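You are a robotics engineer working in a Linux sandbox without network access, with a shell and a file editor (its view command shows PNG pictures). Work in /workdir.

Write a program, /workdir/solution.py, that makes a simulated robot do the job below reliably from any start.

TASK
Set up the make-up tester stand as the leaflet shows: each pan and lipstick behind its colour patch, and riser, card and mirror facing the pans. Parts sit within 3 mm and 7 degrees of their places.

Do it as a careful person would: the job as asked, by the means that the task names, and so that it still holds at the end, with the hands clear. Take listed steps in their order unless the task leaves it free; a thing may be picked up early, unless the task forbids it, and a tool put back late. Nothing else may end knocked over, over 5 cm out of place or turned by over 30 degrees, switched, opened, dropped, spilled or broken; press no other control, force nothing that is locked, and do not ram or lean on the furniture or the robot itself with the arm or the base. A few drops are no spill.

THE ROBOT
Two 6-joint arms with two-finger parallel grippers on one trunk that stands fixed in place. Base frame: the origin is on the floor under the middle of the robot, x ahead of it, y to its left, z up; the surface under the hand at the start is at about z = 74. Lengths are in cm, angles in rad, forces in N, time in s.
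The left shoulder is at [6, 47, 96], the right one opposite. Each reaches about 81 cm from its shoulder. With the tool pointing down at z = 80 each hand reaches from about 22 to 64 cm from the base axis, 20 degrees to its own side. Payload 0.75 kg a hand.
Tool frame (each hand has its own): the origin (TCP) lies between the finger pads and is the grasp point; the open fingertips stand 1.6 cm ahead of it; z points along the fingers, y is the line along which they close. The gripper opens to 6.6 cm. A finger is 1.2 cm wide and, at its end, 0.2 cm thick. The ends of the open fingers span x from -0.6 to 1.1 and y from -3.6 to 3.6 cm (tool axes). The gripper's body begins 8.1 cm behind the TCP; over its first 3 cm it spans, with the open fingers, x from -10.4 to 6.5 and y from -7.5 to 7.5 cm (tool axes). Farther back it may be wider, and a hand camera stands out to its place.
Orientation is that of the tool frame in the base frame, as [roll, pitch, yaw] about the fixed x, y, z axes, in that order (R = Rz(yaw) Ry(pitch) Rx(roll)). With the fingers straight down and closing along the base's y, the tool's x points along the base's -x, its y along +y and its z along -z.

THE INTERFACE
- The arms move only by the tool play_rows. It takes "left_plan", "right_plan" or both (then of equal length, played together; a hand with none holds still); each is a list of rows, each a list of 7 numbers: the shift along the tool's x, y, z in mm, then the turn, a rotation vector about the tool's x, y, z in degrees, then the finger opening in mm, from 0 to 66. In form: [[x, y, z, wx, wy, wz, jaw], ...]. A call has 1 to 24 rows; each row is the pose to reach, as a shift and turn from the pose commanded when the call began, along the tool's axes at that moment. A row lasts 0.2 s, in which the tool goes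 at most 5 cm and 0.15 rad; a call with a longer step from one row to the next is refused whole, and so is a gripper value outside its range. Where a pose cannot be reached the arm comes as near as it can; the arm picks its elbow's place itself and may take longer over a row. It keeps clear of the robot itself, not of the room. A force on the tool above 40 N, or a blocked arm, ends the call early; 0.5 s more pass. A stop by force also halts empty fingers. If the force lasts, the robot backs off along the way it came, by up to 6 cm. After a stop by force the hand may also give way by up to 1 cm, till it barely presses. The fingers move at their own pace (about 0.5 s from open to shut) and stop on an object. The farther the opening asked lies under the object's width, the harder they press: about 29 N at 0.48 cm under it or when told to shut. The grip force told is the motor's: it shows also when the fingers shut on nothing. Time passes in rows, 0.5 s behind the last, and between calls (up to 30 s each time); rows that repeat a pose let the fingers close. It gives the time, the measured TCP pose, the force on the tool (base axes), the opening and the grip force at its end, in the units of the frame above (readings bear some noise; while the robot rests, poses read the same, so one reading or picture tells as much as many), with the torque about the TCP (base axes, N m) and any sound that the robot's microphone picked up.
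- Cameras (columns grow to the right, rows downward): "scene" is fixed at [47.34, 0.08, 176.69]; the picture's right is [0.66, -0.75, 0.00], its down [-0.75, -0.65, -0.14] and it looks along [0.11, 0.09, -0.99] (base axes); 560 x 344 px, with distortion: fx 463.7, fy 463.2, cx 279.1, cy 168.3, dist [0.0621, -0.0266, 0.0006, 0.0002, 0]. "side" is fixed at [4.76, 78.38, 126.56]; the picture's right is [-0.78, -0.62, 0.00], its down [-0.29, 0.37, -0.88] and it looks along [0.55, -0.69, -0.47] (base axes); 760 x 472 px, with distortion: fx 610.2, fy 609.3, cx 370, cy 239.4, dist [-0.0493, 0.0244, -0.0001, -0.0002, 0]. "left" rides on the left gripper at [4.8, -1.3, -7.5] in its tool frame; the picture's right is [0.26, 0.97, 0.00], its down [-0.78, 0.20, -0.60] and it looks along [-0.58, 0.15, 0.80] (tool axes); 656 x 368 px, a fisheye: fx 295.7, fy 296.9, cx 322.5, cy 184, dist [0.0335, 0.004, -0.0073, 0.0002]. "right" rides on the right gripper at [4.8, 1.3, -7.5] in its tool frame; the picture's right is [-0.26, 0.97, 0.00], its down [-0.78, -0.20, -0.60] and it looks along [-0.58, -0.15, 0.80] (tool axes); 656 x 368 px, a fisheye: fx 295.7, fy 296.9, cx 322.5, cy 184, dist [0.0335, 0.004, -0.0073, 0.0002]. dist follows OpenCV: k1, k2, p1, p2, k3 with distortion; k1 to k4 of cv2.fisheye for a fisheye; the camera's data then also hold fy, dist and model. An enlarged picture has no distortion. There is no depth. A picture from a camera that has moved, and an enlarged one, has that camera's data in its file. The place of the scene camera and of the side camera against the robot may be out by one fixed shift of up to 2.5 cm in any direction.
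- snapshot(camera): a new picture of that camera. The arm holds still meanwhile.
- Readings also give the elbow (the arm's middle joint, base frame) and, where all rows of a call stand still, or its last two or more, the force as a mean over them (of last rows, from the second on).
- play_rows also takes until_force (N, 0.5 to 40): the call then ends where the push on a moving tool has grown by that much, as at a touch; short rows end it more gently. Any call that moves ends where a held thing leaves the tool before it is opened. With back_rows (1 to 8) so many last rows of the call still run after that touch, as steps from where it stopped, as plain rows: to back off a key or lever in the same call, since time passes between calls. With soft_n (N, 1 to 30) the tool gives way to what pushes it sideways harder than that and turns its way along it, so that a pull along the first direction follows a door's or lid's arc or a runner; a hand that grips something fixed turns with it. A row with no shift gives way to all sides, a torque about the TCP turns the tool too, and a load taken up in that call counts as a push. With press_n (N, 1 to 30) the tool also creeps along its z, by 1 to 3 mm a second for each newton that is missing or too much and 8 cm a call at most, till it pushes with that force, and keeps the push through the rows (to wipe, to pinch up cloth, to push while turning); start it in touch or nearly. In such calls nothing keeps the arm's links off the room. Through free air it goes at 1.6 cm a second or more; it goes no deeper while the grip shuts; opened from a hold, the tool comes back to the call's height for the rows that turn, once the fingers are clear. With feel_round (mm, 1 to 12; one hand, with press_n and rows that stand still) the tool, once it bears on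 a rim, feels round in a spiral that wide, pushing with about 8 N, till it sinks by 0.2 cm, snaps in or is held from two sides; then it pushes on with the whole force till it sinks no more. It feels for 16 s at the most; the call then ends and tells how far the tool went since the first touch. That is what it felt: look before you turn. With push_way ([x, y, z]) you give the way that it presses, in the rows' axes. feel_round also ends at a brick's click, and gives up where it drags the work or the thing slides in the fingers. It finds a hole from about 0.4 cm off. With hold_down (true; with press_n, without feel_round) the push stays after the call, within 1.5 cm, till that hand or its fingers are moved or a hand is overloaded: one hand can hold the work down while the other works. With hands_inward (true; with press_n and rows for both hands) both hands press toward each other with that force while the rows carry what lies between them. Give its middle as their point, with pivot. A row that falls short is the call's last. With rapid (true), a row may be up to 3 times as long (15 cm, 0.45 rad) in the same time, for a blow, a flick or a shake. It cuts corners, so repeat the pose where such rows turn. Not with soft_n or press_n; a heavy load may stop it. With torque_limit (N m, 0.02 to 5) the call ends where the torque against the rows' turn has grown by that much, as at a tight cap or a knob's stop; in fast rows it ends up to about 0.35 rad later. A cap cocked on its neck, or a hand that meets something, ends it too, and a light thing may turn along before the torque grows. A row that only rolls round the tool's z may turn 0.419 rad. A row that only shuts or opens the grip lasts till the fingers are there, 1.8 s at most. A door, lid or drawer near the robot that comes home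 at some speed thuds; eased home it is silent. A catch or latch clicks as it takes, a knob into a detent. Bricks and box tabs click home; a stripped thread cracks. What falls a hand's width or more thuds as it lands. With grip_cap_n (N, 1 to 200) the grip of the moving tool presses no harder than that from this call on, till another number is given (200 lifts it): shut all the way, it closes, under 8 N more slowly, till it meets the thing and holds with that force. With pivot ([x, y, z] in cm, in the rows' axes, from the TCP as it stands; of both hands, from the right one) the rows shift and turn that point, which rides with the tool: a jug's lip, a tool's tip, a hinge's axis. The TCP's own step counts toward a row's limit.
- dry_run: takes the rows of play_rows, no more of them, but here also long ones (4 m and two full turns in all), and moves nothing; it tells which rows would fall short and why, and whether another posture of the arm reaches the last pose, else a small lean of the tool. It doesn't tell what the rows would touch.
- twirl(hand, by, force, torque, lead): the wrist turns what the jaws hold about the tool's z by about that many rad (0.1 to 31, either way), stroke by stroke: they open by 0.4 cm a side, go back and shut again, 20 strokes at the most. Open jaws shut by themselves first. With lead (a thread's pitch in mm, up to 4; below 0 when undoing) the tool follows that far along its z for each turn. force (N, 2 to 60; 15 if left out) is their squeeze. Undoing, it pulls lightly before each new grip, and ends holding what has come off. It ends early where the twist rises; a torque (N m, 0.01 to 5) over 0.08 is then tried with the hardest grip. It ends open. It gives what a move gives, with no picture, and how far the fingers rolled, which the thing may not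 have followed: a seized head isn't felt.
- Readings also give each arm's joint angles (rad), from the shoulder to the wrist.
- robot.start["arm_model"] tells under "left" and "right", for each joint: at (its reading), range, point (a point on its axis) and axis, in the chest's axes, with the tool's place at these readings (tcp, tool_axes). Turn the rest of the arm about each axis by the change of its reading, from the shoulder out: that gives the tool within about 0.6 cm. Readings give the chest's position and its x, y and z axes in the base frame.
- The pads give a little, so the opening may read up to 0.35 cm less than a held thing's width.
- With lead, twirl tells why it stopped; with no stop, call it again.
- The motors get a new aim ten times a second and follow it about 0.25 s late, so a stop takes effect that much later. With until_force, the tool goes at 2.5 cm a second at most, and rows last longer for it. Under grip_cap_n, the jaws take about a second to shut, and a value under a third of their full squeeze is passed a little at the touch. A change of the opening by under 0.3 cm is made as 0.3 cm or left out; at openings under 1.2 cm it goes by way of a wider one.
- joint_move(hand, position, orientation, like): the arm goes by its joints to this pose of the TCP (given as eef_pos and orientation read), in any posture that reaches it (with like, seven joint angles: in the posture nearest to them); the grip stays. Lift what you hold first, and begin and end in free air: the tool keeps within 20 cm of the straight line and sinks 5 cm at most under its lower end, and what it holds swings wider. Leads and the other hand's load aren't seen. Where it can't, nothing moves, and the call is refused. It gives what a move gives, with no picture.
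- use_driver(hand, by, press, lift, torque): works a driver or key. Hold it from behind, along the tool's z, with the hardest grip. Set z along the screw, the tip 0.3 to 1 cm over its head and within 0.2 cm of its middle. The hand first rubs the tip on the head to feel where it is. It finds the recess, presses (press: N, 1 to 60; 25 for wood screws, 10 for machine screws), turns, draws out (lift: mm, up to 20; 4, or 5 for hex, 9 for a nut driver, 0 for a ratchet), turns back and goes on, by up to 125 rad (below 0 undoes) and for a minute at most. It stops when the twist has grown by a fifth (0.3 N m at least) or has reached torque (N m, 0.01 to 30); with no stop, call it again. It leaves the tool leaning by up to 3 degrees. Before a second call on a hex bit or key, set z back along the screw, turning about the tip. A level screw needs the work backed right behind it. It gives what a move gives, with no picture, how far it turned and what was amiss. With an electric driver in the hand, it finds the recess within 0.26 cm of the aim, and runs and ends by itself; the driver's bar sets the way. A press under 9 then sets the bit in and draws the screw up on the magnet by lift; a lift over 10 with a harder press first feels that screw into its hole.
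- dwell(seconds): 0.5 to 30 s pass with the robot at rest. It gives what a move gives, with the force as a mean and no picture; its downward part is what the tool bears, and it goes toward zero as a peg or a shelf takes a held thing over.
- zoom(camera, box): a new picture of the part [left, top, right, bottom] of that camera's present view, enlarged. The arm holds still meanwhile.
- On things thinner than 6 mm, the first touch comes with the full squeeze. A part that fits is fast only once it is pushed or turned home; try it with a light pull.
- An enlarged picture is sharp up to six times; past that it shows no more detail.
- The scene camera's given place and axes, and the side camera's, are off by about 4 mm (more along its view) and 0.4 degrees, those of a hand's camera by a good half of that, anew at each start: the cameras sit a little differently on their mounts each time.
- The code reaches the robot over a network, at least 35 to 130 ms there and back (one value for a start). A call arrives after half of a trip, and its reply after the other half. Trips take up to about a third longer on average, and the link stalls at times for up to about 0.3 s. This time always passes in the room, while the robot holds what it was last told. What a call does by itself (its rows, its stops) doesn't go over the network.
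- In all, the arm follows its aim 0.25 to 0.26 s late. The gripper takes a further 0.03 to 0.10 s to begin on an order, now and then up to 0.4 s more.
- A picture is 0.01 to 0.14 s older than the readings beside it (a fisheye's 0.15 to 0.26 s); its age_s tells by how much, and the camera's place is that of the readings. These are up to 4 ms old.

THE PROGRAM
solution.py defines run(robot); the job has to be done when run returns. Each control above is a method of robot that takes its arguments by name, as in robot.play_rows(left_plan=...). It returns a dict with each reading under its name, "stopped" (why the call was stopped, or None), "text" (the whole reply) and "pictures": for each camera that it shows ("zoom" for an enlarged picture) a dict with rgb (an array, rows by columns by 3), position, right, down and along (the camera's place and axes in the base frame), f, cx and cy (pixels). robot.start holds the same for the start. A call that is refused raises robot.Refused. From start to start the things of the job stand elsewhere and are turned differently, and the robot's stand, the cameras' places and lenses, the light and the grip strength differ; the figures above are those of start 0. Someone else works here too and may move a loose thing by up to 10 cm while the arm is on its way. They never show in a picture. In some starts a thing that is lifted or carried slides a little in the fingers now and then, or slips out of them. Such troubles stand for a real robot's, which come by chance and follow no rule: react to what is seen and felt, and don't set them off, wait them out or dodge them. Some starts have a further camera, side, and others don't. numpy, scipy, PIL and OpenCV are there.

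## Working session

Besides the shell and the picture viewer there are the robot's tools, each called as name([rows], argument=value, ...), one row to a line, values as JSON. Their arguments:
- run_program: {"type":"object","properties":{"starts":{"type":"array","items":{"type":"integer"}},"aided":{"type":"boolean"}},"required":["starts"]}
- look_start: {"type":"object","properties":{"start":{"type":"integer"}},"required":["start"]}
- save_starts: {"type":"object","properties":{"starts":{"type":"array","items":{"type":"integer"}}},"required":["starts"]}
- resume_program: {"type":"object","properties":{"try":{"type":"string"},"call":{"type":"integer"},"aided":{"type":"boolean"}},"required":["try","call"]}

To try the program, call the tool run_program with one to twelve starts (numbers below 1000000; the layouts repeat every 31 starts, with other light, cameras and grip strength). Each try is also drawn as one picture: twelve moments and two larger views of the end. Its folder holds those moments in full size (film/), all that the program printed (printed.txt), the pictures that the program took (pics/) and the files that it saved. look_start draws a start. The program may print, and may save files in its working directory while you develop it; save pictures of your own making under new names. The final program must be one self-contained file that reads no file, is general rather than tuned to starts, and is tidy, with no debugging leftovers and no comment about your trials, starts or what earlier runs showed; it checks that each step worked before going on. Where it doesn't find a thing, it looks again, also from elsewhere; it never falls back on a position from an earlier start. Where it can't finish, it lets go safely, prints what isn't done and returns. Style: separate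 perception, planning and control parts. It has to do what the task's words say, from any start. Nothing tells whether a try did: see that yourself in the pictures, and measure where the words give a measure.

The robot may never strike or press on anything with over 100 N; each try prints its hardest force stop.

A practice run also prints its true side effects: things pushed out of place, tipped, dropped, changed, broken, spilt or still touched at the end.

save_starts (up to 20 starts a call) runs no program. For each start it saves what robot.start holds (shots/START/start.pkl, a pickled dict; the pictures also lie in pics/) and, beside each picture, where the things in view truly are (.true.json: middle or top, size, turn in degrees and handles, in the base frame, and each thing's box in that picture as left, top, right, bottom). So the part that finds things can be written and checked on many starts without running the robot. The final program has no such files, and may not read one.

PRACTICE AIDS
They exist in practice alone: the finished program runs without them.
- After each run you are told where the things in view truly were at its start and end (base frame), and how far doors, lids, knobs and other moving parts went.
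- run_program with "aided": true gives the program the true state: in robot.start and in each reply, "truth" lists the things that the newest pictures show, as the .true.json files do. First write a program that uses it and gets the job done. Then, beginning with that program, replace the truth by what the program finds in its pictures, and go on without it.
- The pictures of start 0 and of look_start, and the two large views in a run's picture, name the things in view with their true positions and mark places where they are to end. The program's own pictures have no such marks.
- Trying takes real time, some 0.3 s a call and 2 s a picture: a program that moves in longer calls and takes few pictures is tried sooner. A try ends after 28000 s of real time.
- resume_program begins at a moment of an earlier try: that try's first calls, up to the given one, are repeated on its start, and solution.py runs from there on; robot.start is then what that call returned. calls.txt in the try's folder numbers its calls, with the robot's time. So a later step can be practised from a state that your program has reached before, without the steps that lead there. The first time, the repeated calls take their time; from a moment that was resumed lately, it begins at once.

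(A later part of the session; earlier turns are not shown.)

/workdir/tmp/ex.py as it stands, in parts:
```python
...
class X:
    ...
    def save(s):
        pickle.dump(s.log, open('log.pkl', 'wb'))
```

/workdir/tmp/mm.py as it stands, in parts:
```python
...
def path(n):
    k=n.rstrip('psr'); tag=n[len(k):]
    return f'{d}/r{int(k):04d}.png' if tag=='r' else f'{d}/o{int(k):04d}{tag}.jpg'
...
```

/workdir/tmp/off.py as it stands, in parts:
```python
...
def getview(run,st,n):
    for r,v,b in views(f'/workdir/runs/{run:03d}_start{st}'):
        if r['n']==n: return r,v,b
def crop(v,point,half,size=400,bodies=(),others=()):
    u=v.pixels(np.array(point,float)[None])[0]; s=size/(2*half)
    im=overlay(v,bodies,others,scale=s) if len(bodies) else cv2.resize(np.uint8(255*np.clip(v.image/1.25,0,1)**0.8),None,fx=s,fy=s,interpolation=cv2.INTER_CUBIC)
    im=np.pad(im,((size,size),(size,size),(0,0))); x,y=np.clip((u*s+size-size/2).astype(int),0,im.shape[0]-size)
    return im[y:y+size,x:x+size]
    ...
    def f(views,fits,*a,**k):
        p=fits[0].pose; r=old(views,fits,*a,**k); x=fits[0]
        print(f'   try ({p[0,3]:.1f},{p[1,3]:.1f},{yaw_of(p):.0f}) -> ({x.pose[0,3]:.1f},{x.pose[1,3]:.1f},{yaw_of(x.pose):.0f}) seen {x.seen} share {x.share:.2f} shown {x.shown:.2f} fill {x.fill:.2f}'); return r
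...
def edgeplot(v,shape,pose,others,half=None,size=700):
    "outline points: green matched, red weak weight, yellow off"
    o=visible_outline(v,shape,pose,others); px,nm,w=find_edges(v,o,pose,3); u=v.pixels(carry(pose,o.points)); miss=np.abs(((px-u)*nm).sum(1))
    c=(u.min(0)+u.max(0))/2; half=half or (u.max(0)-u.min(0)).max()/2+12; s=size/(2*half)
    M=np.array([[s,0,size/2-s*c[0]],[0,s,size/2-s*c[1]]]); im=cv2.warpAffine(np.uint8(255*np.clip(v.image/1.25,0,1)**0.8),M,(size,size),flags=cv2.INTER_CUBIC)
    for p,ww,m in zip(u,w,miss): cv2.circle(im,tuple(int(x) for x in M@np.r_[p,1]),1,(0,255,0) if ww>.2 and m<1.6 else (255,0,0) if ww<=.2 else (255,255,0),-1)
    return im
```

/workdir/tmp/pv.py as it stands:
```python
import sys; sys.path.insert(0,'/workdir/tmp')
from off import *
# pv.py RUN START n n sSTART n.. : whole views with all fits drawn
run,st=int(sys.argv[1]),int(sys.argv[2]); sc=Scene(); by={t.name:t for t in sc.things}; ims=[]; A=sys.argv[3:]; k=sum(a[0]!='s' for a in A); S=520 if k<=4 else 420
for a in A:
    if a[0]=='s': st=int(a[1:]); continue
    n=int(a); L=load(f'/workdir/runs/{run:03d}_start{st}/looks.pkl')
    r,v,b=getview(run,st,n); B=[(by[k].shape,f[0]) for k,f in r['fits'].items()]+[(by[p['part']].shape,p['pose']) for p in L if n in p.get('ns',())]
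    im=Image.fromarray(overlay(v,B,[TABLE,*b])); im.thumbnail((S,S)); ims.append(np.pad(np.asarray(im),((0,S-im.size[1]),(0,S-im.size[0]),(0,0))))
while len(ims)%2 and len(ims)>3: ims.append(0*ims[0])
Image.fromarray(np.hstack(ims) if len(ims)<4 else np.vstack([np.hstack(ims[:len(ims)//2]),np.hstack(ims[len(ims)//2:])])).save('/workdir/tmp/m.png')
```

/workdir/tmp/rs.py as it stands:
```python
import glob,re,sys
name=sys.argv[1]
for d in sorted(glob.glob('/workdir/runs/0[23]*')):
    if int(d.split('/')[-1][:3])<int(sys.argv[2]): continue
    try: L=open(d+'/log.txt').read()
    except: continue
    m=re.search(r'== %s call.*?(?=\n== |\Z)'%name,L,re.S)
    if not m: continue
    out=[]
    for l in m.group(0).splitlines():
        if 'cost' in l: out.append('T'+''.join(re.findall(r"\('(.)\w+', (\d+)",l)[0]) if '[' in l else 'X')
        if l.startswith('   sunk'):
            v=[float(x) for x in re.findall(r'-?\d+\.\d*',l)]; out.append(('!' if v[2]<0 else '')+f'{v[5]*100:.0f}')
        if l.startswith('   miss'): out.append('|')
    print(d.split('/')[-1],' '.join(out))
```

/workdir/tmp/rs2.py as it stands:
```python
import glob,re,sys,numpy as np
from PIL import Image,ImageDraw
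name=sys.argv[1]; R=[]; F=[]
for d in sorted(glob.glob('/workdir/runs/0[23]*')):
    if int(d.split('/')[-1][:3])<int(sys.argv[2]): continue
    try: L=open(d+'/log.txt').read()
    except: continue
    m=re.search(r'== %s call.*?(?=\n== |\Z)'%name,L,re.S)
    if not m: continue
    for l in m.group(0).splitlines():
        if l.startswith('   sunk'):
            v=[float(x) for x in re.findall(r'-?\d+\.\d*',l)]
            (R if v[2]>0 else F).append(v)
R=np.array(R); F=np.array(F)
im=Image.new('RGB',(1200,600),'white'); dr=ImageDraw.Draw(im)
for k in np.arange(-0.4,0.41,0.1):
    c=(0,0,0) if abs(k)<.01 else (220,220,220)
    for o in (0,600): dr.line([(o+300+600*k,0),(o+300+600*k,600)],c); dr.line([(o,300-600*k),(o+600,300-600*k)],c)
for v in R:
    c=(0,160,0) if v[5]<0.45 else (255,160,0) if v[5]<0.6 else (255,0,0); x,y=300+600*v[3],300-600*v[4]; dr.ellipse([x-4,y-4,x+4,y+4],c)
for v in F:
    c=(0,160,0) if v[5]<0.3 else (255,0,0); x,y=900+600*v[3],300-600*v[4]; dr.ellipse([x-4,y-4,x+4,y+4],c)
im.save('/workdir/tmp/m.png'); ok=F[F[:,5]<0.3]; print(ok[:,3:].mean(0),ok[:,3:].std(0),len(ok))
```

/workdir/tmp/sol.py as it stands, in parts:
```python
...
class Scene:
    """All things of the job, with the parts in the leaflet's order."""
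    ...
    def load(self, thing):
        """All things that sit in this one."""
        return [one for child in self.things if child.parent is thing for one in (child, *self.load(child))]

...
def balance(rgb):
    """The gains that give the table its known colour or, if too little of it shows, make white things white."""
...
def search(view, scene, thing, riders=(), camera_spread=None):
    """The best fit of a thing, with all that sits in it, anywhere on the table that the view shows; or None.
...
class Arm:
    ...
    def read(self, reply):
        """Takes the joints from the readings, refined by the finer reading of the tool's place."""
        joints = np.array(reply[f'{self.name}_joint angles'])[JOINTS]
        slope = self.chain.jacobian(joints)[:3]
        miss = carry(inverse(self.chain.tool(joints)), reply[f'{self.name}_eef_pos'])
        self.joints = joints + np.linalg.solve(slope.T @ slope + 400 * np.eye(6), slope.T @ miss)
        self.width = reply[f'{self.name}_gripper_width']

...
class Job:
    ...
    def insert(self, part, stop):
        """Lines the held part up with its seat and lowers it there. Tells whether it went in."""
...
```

View /workdir/tmp/m.png

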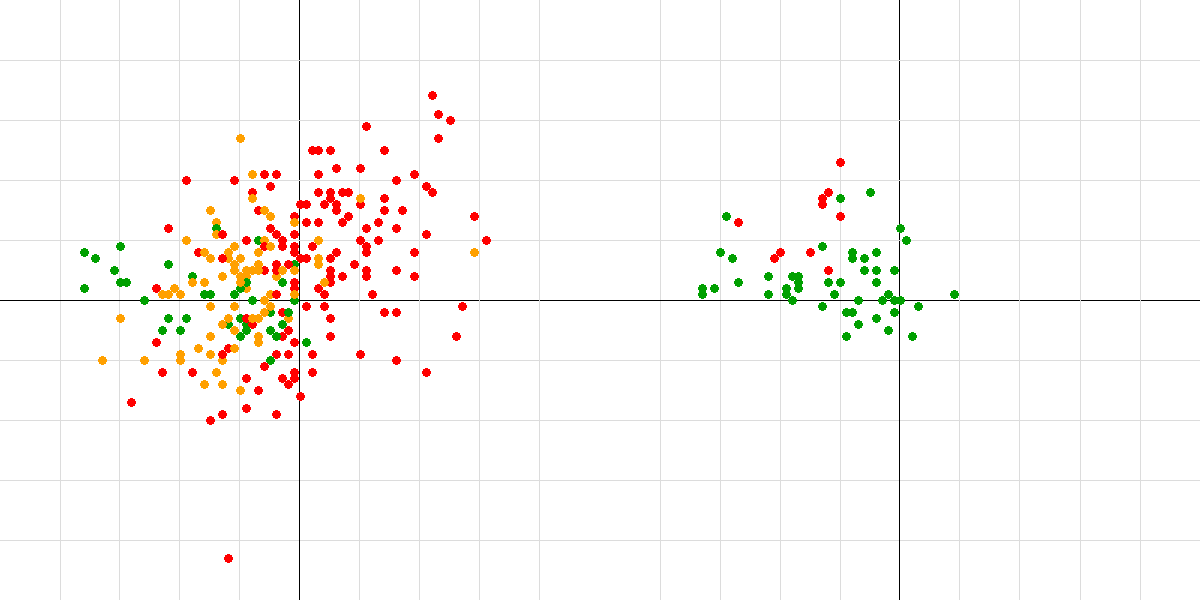

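```bash
cd /workdir && for p in "green pan" "grey pan" "purple lipstick" "red lipstick" mirror "big brush" "slim brush" card; do echo -n "$p "; python3 tmp/rs2.py "$p" 28; done; cat > tmp/x10.py <<'EOF'
import sys; sys.path.insert(0,'/workdir/tmp')
from off import *
run,st,ns=33,82,(260,261)
S={t.name:t for t in Scene().things}; L=load(f'/workdir/runs/{run:03d}_start{st}/looks.pkl'); p=[p for p in L if p.get('ns')==list(ns)][0]
V=[getview(run,st,n) for n in ns]; hands=[x for r,v,b in V for x in b]
ims=[edgeplot(v,S['riser'].shape,p['pose'],[TABLE,*hands,*[(S[k].shape,f[0]) for k,f in r['fits'].items() if k!='riser']],size=680) for r,v,b in V]
Image.fromarray(np.hstack(ims)).save('tmp/m.png')
EOF
python3 tmp/x10.py
```

```text
green pan [-0.01204545 -0.01636364  0.13886364] [0.03474449 0.03282813 0.06143052] 44
grey pan [ 0.02763158 -0.00631579  0.09763158] [0.05387286 0.05288623 0.073321  ] 38
purple lipstick [ 0.02630435 -0.02173913  0.0426087 ] [0.06551995 0.07078149 0.06631397] 46
red lipstick [0.00641026 0.00564103 0.00871795] [0.05279312 0.05834446 0.05174788] 39
mirror [0.01393939 0.03787879 0.04878788] [0.04578867 0.06123762 0.06404343] 33
big brush [ 0.03972973 -0.00486486  0.06864865] [0.07751152 0.04739835 0.04810811] 37
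slim brush [ 1.11081081e-01 -3.75075346e-19  6.54054054e-02] [0.08106667 0.03993238 0.06740738] 37
card [0.03457143 0.03771429 0.016     ] [0.08254325 0.0667655  0.06820976] 35
```

View /workdir/tmp/m.png

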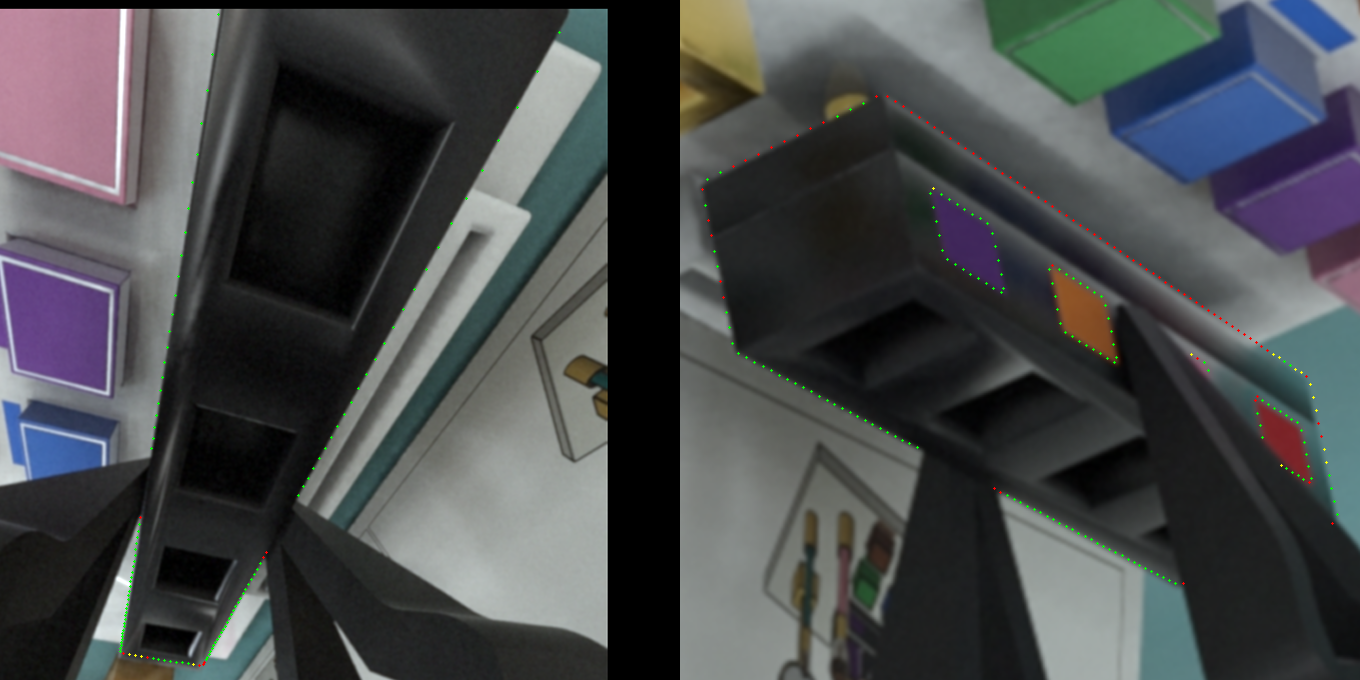

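```bash
cd /workdir && cat > tmp/rs3.py <<'EOF'
import glob,re,sys,numpy as np
name=sys.argv[1]; R=[]
for d in sorted(glob.glob('/workdir/runs/0[23]*')):
    if int(d.split('/')[-1][:3])<25: continue
    try: L=open(d+'/log.txt').read()
    except: continue
    m=re.search(r'== %s call.*?(?=\n== |\Z)'%name,L,re.S)
    if not m: continue
    tot=np.zeros(3); first=None
    for l in m.group(0).splitlines():
        if 'cost' in l: tot=np.zeros(3); first=None
        if l.startswith('  part'):
            v=np.array([float(x) for x in re.findall(r'-?\d+\.\d*',l.split('[')[2])]); tot+=v; first=v if first is None else first
        if l.startswith('   sunk'):
            v=[float(x) for x in re.findall(r'-?\d+\.\d*',l)]
            if v[2]<-0.13 and v[5]<0.3: R.append((int(d.split('start')[1]),first[0],tot[0],v[3],tot[2],v[5])); last=1
        if l.startswith('   left') and R and len(R[-1])==6 and R[-1][0]==int(d.split('start')[1]): R[-1]+=(float(re.findall(r'-?\d+\.\d*',l)[0]),)
R=np.array([r for r in R if len(r)==7]); print(R.mean(0).round(2),R.std(0).round(2)); print(np.corrcoef(R[:,1:].T).round(2)); print((R[:,3]-R[:,2]).mean(),(R[:,3]-R[:,2]).std())
EOF
python3 tmp/rs3.py riser
```

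```text
[ 9.754e+01 -1.400e-01 -9.000e-02 -1.200e-01 -1.000e-02 -0.000e+00
 -2.000e-02] [19.03  0.15  0.14  0.1   0.12  0.07  0.03]
[[ 1.    0.74  0.4   0.22  0.17  0.01]
 [ 0.74  1.    0.61  0.51  0.31 -0.01]
 [ 0.4   0.61  1.    0.3   0.22  0.12]
 [ 0.22  0.51  0.3   1.    0.44 -0.03]
 [ 0.17  0.31  0.22  0.44  1.   -0.08]
 [ 0.01 -0.01  0.12 -0.03 -0.08  1.  ]]
-0.02869565217391304 0.11138668829318203
```

```bash
cd /workdir && for p in "purple lipstick" "orange lipstick" "rose lipstick" "red lipstick" mirror "big brush" "slim brush" card "green pan" "blue pan" "purple pan" "pink pan" "brown pan" "orange pan" "gold pan" "grey pan" riser; do echo -n "$p: "; python3 tmp/rs.py "$p" 28 | python3 -c "
import sys,re
print(sorted(len(re.findall(r'(?<![A-Za-z\d])!?-?\d+',l.split(' ',1)[1])) for l in sys.stdin)[-14:])"; done; python3 tmp/rs2.py "slim brush" 28; cp tmp/m.png tmp/m1.png;  python3 tmp/rs2.py "purple lipstick" 28; python3 -c "
from PIL import Image
a=Image.open('/workdir/tmp/m1.png').crop((0,0,600,600)); b=Image.open('/workdir/tmp/m.png').crop((0,0,600,600)); m=Image.new('RGB',(1200,600)); m.paste(a,(0,0)); m.paste(b,(600,0)); m.resize((900,450)).save('/workdir/tmp/m.png')"
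```

```text
purple lipstick: [3, 3, 3, 3, 3, 4, 4, 4, 4, 5, 5, 6, 6, 7]
orange lipstick: [3, 3, 3, 3, 3, 3, 3, 3, 3, 3, 3, 3, 5, 13]
rose lipstick: [3, 3, 4, 4, 4, 4, 5, 5, 5, 6, 6, 6, 7, 9]
red lipstick: [2, 2, 2, 3, 3, 3, 3, 3, 3, 4, 5, 5, 6, 7]
mirror: [3, 3, 3, 3, 3, 3, 3, 5, 5, 6, 6, 6, 9, 18]
big brush: [2, 2, 2, 2, 2, 2, 3, 3, 3, 3, 3, 3, 3, 4]
slim brush: [3, 3, 3, 3, 3, 3, 3, 3, 4, 6, 6, 7, 7, 8]
card: [3, 3, 3, 3, 3, 3, 3, 3, 4, 4, 4, 5, 5, 9]
green pan: [1, 1, 1, 1, 1, 1, 2, 2, 2, 2, 2, 2, 4, 5]
blue pan: [1, 1, 1, 1, 1, 2, 2, 2, 2, 2, 2, 2, 3, 5]
purple pan: [2, 2, 2, 2, 2, 2, 3, 3, 4, 4, 5, 5, 5, 8]
pink pan: [1, 1, 2, 2, 2, 2, 2, 2, 4, 4, 5, 5, 6, 8]
brown pan: [1, 1, 1, 2, 2, 2, 2, 2, 2, 2, 2, 3, 4, 5]
orange pan: [1, 1, 1, 1, 1, 2, 2, 2, 2, 2, 3, 3, 4, 5]
gold pan: [2, 2, 2, 2, 2, 2, 2, 2, 2, 2, 4, 5, 5, 5]
grey pan: [2, 2, 2, 2, 2, 2, 2, 2, 2, 2, 2, 2, 3, 5]
riser: [8, 9, 9, 10, 11, 11, 12, 15, 16, 16, 17, 22, 24, 30]
[ 1.11081081e-01 -3.75075346e-19  6.54054054e-02] [0.08106667 0.03993238 0.06740738] 37
[ 0.02630435 -0.02173913  0.0426087 ] [0.06551995 0.07078149 0.06631397] 46
```

View /workdir/tmp/m.png

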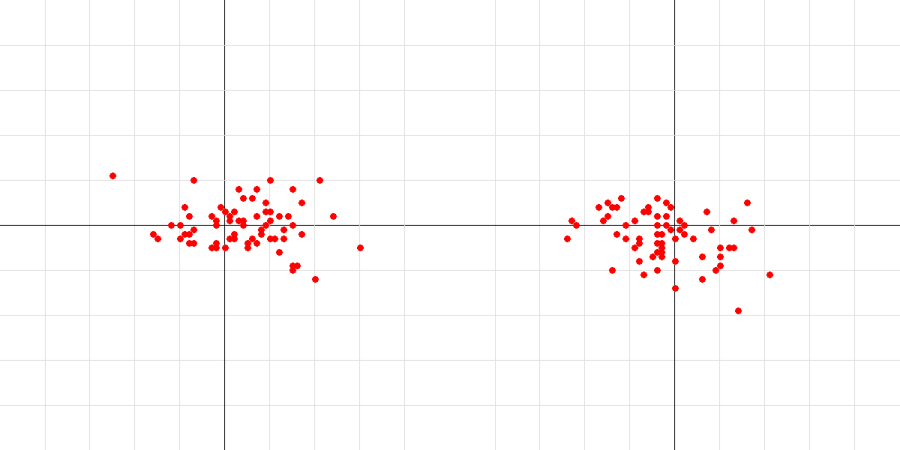

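```bash
cd /workdir && sed -n '/STOPPED 329/,/== card/p' runs/035_start130/log.txt | head -30 | cut -c1-150; python3 tmp/pv.py 35 130 334 336 338 345
```

```text
  STOPPED 329 stopped in row 6 (left hand): the held thing left the tool; the commanded pose is now the measured one | 'st position: [0.01, -0.01, 95.
Trouble: the riser slipped out of the fingers.
  look 334 l 0.11cm 0.1d base:0.7/0.9/803 2.0s
  found 334 riser(51.9,26.0,-176) 13.3s
  look 336 l 0.04cm 0.1d base:0.7/0.9/589 1.3s
  found 336 riser(51.6,26.5,179) 9.2s
  look 340 r 0.11cm 0.5d base:0.7/0.9/647 0.8s
riser cost 1.46 [('left', 90, 0.0, 2.78), ('left', 90, 0.0, 2.78)] 2
  look 344 l 0.05cm 0.2d base:0.9/0.9/416 0.8s
  look 346 l 0.04cm 0.1d base:0.9/0.9/195 0.2s
Trouble: the fingers missed the riser.
riser cost 100.0 None None
  look 355 l 0.08cm 0.1d base:0.7/0.8/656 1.6s
Trouble: no way was found for the riser.
riser cost 100.0 None None
  look 357 l 0.03cm 0.1d base:0.7/0.9/639 1.5s
Trouble: no way was found for the riser.
riser cost 100.0 None None
  look 359 l 0.01cm 0.0d base:0.7/0.9/632 2.3s
Trouble: no way was found for the riser.
riser cost 100.0 None None
  look 361 l 0.01cm 0.1d base:0.7/0.9/631 0.9s
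Trouble: no way was found for the riser.
riser cost 100.0 None None
  look 363 l 0.01cm 0.1d base:0.7/0.9/614 2.3s
Trouble: no way was found for the riser.
riser cost 100.0 None None
  look 365 l 0.01cm 0.0d base:0.7/0.9/605 1.2s
Trouble: no way was found for the riser.
== card call 365Traceback (most recent call last):
  File "/workdir/tmp/pv.py", line 8, in <module>
    r,v,b=getview(run,st,n); B=[(by[k].shape,f[0]) for k,f in r['fits'].items()]+[(by[p['part']].shape,p['pose']) for p in L if n in p.get('ns',())]
    ^^^^^
TypeError: cannot unpack non-iterable NoneType object
```

```bash
cd /workdir && python3 tmp/pv.py 35 130 336 344 346 355
```

```text
(no output)
```

View /workdir/tmp/m.png

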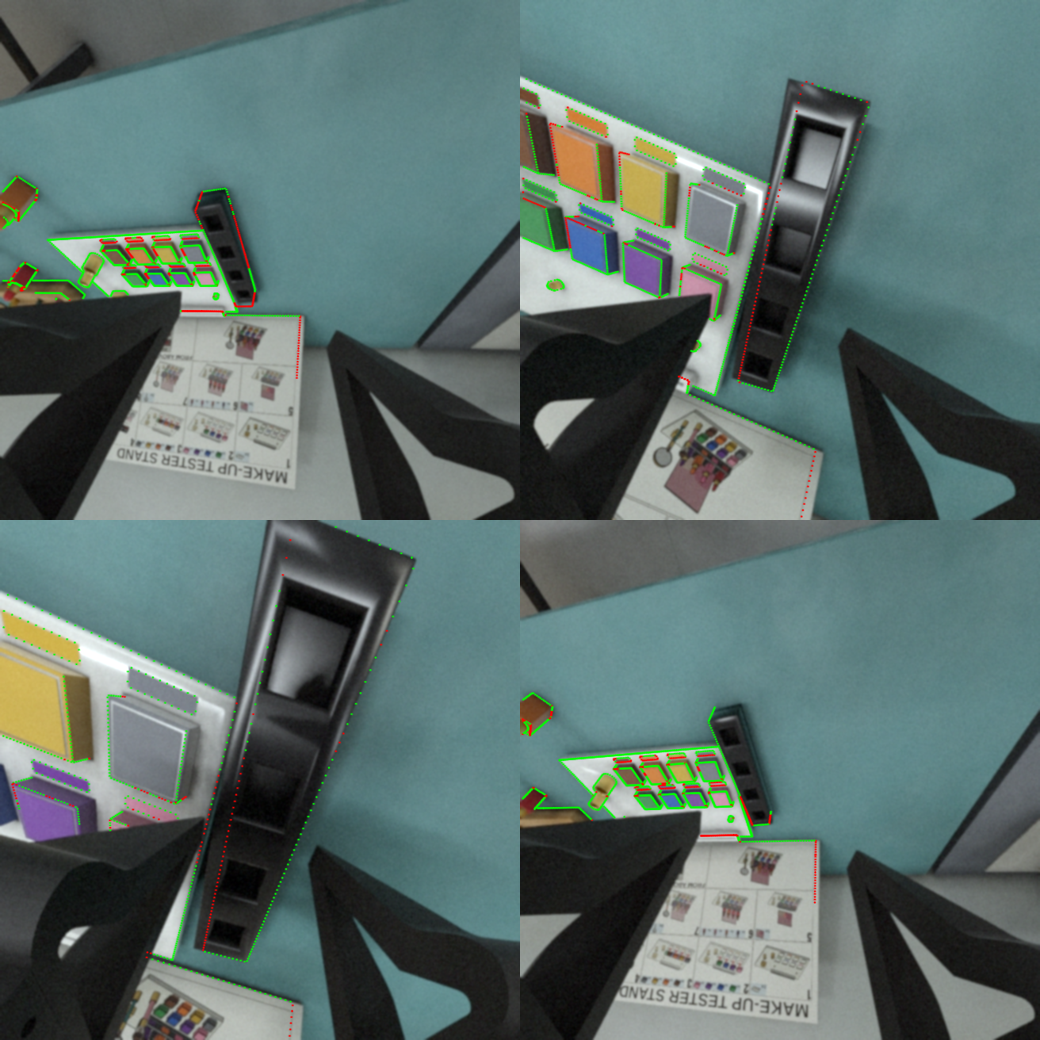

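```bash
cd /workdir && grep -n "grey\|^==\|Trouble" runs/035_start120/log.txt | grep -v "left \|cost" | cut -c1-170 | awk 'NR<=34'; echo; sed -n '/== mirror/,/== big/p' runs/035_start122/log.txt | cut -c1-150 | head -36
```

```text
4:  found 12 blueP(36.2,36.6,-8) greyP(36.7,44.7,28) riser(37.5,25.3,88) 5.2s
33:== green pan call 52
39:Trouble: the green pan is not where it was.
47:  found 65 greenP(44.5,43.7,173) greyP(36.5,44.7,29) 0.8s
65:== blue pan call 87
84:== purple pan call 111
101:== pink pan call 133
128:== brown pan call 170
144:== orange pan call 192
161:== gold pan call 214
178:== grey pan call 236
180:  look 239 l 0.00cm 0.0d greyP:0.1/0.4/109 0.0s
182:Trouble: the grey pan is not where it was.
188:  found 247 greyP(36.8,44.5,29) 0.4s
190:  look 250 l 0.00cm 0.0d greyP:0.1/0.3/134 0.0s
192:Trouble: the grey pan is not where it was.
225:Trouble: the grey pan or its place was not found.
226:Trouble: the grey pan or its place was not found.
227:Trouble: the grey pan or its place was not found.
228:Trouble: the grey pan or its place was not found.
229:Trouble: the grey pan or its place was not found.
230:Trouble: the grey pan or its place was not found.
231:Trouble: the grey pan or its place was not found.
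232:Trouble: the grey pan or its place was not found.
233:== riser call 295
294:== card call 348
309:Trouble: the card is not where it was.
358:== purple lipstick call 422
383:== orange lipstick call 448
409:== rose lipstick call 472
436:== red lipstick call 497
461:== mirror call 518
483:Trouble: the mirror has slid in the fingers.
510:== big brush call 562

== mirror call 413
mirror cost 2.94 [('right', 45, 0.0, 0.65), ('left', 63, 0.0, 0.8)] 3
  look 417 r 0.07cm 0.1d base:0.8/0.8/450 2.4s
  look 419 r 0.02cm 0.1d base:0.9/0.8/393 3.3s
  look 424 r 0.24cm 0.2d base:0.7/0.8/476 2.7s
  part [424] 0.85/0.51/47 [-0.1  -0.05  0.1 ] [-0.4  0.4 -0.1]
  look 426 l 0.10cm 0.3d base:0.9/0.8/376 2.0s
  part [426] 0.72/0.87/279 [0.12 0.17 0.07] [ 0.5 -0.5  1.6]
  look 428 l 0.06cm 0.2d base:0.9/0.8/292 3.8s
  part [428] 0.71/0.92/179 [ 0.03 -0.11  0.04] [ 0.5  0.2 -0.3]
Trouble: the fingers missed the mirror.
mirror cost 1.9 [('right', 45, 0, 0.65), ('left', 63, 0.0, 0.8)] 3
  look 436 r 0.05cm 0.1d base:0.7/0.8/504 1.7s
  part [436] 0.81/0.52/47 [-0.04 -0.05 -0.08] [-0.4 -0.3 -0. ]
  look 438 l 0.05cm 0.2d base:0.8/0.8/442 1.1s
  part [438] 0.79/0.91/255 [ 0.    0.08 -0.29] [0.4 0.1 1.4]
  look 440 l 0.04cm 0.0d base:0.9/0.9/364 0.9s
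  part [440] 0.73/0.87/195 [ 0.02 -0.11 -0.03] [-0.  -0.  -0.5]
Trouble: the fingers missed the mirror.
mirror cost 2.0 [('right', 45, 0, 0.65), ('left', 70, 0.0, 0.8)] 3
  look 448 r 0.02cm 0.1d base:0.7/0.8/483 1.5s
  part [448] 0.81/0.49/48 [-0.18 -0.05  0.21] [-0.3  0.7 -0. ]
  look 450 l 0.06cm 0.1d base:1.0/0.8/217 1.4s
  part [450] 0.75/0.91/264 [0.03 0.21 0.47] [0.1 0.1 1.5]
  look 452 l 0.03cm 0.1d base:0.9/0.8/191 3.3s
  part [452] 0.75/0.89/260 [-0.01  0.05  0.08] [0.4 0.1 0.5]
  look 454 l 0.05cm 0.2d base:0.9/0.8/161 0.9s
  part [454] 0.71/0.88/216 [ 0.   -0.03  0.13] [ 0.7  0.1 -1.5]
Trouble: the fingers missed the mirror.
mirror cost 2.11 [('right', 44, 0, 0.65), ('left', 70, 0.0, 0.8)] 3
  look 462 r 0.06cm 0.1d base:0.7/0.8/501 1.9s
  part [462] 0.60/0.53/43 [-0.08  0.02 -0.12] [-0.1  0.1  0.8]
  look 464 l 0.08cm 0.2d base:0.9/0.8/297 2.4s
  part [464] 0.74/0.87/255 [ 0.21  0.05 -0.6 ] [-0.  -0.9  0.8]
  look 466 l 0.04cm 0.1d base:0.9/0.8/224 1.0s
  part [466] 0.70/0.85/247 [ 0.02 -0.12  0.01] [-0.1  0.  -0.1]
```

```bash
cd /workdir && python3 - <<'EOF'
import sys; sys.path.insert(0,'/workdir/tmp')
from off import *
M=load('runs/035_start122/moves.pkl')
print([(m['n'],m['arm'][0],m['width']) for m in M if 428<m['n']<436])
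EOF
sed -n '/== mirror/,/== big/p' runs/035_start122/log.txt | grep "cost\|Trouble" | cut -c1-100|tail -9; python3 tmp/pv.py 35 120 239 247 s122 428 440
```

```text
[(429, 'l', 2.79), (430, 'l', 2.79), (433, 'l', 2.79), (434, 'l', 2.79), (435, 'r', 0.68)]
mirror cost 2.0 [('right', 45, 0, 0.65), ('left', 70, 0.0, 0.8)] 3
Trouble: the fingers missed the mirror.
mirror cost 2.11 [('right', 44, 0, 0.65), ('left', 70, 0.0, 0.8)] 3
Trouble: the fingers missed the mirror.
mirror cost 2.51 [('right', 45, 0, 0.65), ('left', 77, 0.0, 0.8)] 3
Trouble: the fingers missed the mirror.
mirror cost 2.63 [('right', 45, 0, 0.65), ('left', 77, 0.0, 0.8)] 3
Trouble: the fingers missed the mirror.
mirror cost 2.9 [('right', 45, 0, 0.65), ('left', 60, 0.0, 0.8)] 3
```

View /workdir/tmp/m.png

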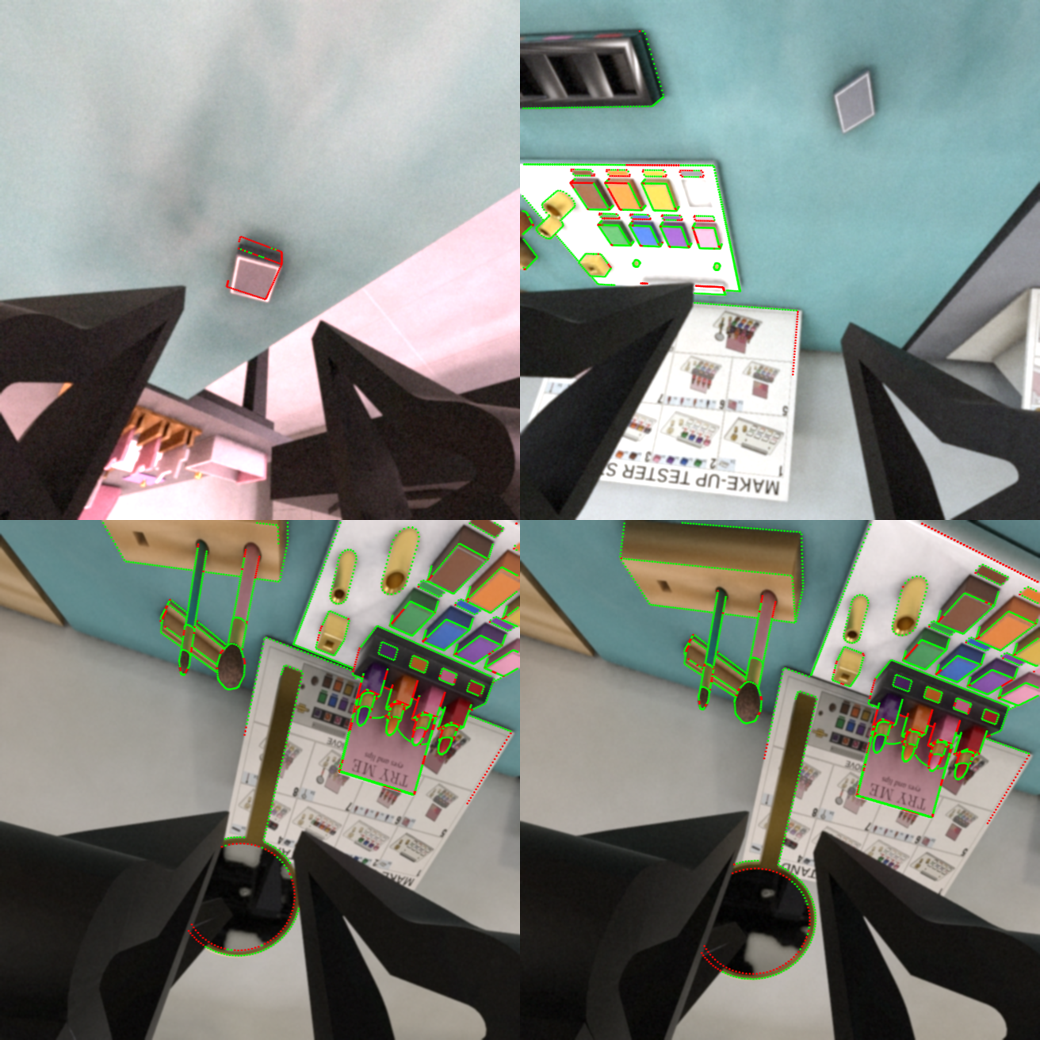

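```bash
cd /workdir; cat > tmp/x10.py <<'EOF'
import sys,glob; sys.path.insert(0,'/workdir/tmp')
from off import *
for st in (120,126,122):
  d=f'/workdir/runs/035_start{st}'; G={'left':[],'right':[]}
  for r in load(d+'/looks.pkl'):
    if 'cam' in r: G[r['arm']].append((r['n'],*balance(np.asarray(Image.open(f"{d}/r{r['n']:04d}.png")))))
  for a,g in G.items():
    g=np.array(g); P=[0,3,10,50,90,97,100]
    print(st,a,'gain',np.percentile(1/g[:,2],P).round(0),'r/g',np.percentile(g[:,1]/g[:,2],P).round(2),'b/g',np.percentile(g[:,3]/g[:,2],P).round(2))
im=np.asarray(Image.open('/workdir/runs/035_start120/r0239.png')); print(im.shape,[im[y,x].tolist() for y,x in ((50,50),(150,300),(250,100),(250,400),(400,550))],1/balance(im))
EOF
python3 tmp/x10.py
```

```text
120 left gain [ 72.  76.  79.  96. 117. 127. 135.] r/g [0.8  0.83 0.85 0.9  0.94 1.08 1.22] b/g [1.09 1.14 1.15 1.17 1.18 1.19 1.22]
120 right gain [109. 122. 127. 141. 152. 157. 164.] r/g [0.87 0.88 0.88 0.89 0.91 0.94 0.96] b/g [1.12 1.12 1.12 1.12 1.13 1.13 1.14]
126 left gain [ 95. 110. 122. 151. 176. 185. 211.] r/g [0.91 0.92 0.92 0.95 0.97 0.98 1.  ] b/g [1.08 1.08 1.09 1.09 1.1  1.11 1.12]
126 right gain [137. 138. 145. 160. 177. 186. 193.] r/g [0.96 0.96 0.97 0.99 1.02 1.03 1.04] b/g [1.06 1.07 1.07 1.07 1.08 1.08 1.08]
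122 left gain [ 83.  98. 108. 133. 151. 158. 168.] r/g [0.89 0.93 0.94 0.98 1.03 1.03 1.04] b/g [1.04 1.04 1.05 1.05 1.06 1.07 1.11]
122 right gain [136. 142. 144. 164. 184. 189. 192.] r/g [0.97 0.97 0.98 1.   1.03 1.05 1.07] b/g [1.02 1.03 1.03 1.04 1.04 1.05 1.05]
(656, 656, 3) [[62, 78, 68], [56, 72, 63], [56, 73, 64], [59, 75, 66], [99, 93, 87]] [68.28 82.24 72.08]
```

```bash
cd /workdir && ls src tmp | head -120 && wc -l src/*.py && df -h . | tail -1
```

```text
src:
p00_head.py
p10_geometry.py
p20_parts.py
p25_things.py
p30_vision.py
p35_survey.py
p38_look.py
p40_kinematics.py
p45_calibration.py
p50_planning.py
p60_control.py
p70_job.py

tmp:
D.pkl
__pycache__
arm0.py
b1.py
b2.py
bench.py
bench_new.pkl
bench_old.pkl
bundle0.pkl
bundle1.pkl
c1.py
c2.py
cd.py
cf.py
col.pkl
col.py
col2.py
col3.py
cs.py
ctl.py
cw.py
cy.py
d1.py
d2.py
dbg.py
dev.py
e.py
e1.pkl
e1.py
e2.py
e3.pkl
e3.py
e4.pkl
e4.py
e5.py
e6.py
e7.py
ed.py
ex.py
f1.py
feet.pkl
fr.py
full.py
geo.py
ins.py
k1.py
kin.py
lay.py
lf.py
lk.py
m.png
m1.png
mm.py
mont.py
off.py
ov.py
pl.py
pl2.py
pl_all.txt
po.py
pv.py
raw.py
rect.py
rect2.py
res.json
res.py
rs.py
rs2.py
rs3.py
s1.py
s2.py
s3.py
s4.py
s5.py
s6.py
s7.py
scenes0.png
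scenes1.png
scenes2.png
short.json
short.py
sl.py
sol.py
src_ctx10a
src_ctx10b
src_ctx11a
src_ctx5
src_ctx6
src_ctx8
src_ctx9
st1.pkl
st1.py
st2.py
st3.py
t.py
t1.py
t10.py
t11.py
t12.py
t13.py
t2.py
t2b.py
t3.py
t4.py
t5.py
    43 src/p00_head.py
   221 src/p10_geometry.py
   114 src/p20_parts.py
   275 src/p25_things.py
   348 src/p30_vision.py
   168 src/p35_survey.py
   156 src/p38_look.py
    69 src/p40_kinematics.py
    89 src/p45_calibration.py
   337 src/p50_planning.py
   149 src/p60_control.py
   412 src/p70_job.py
  2381 total
/dev/vda        252G   23G   59G  28% /
```

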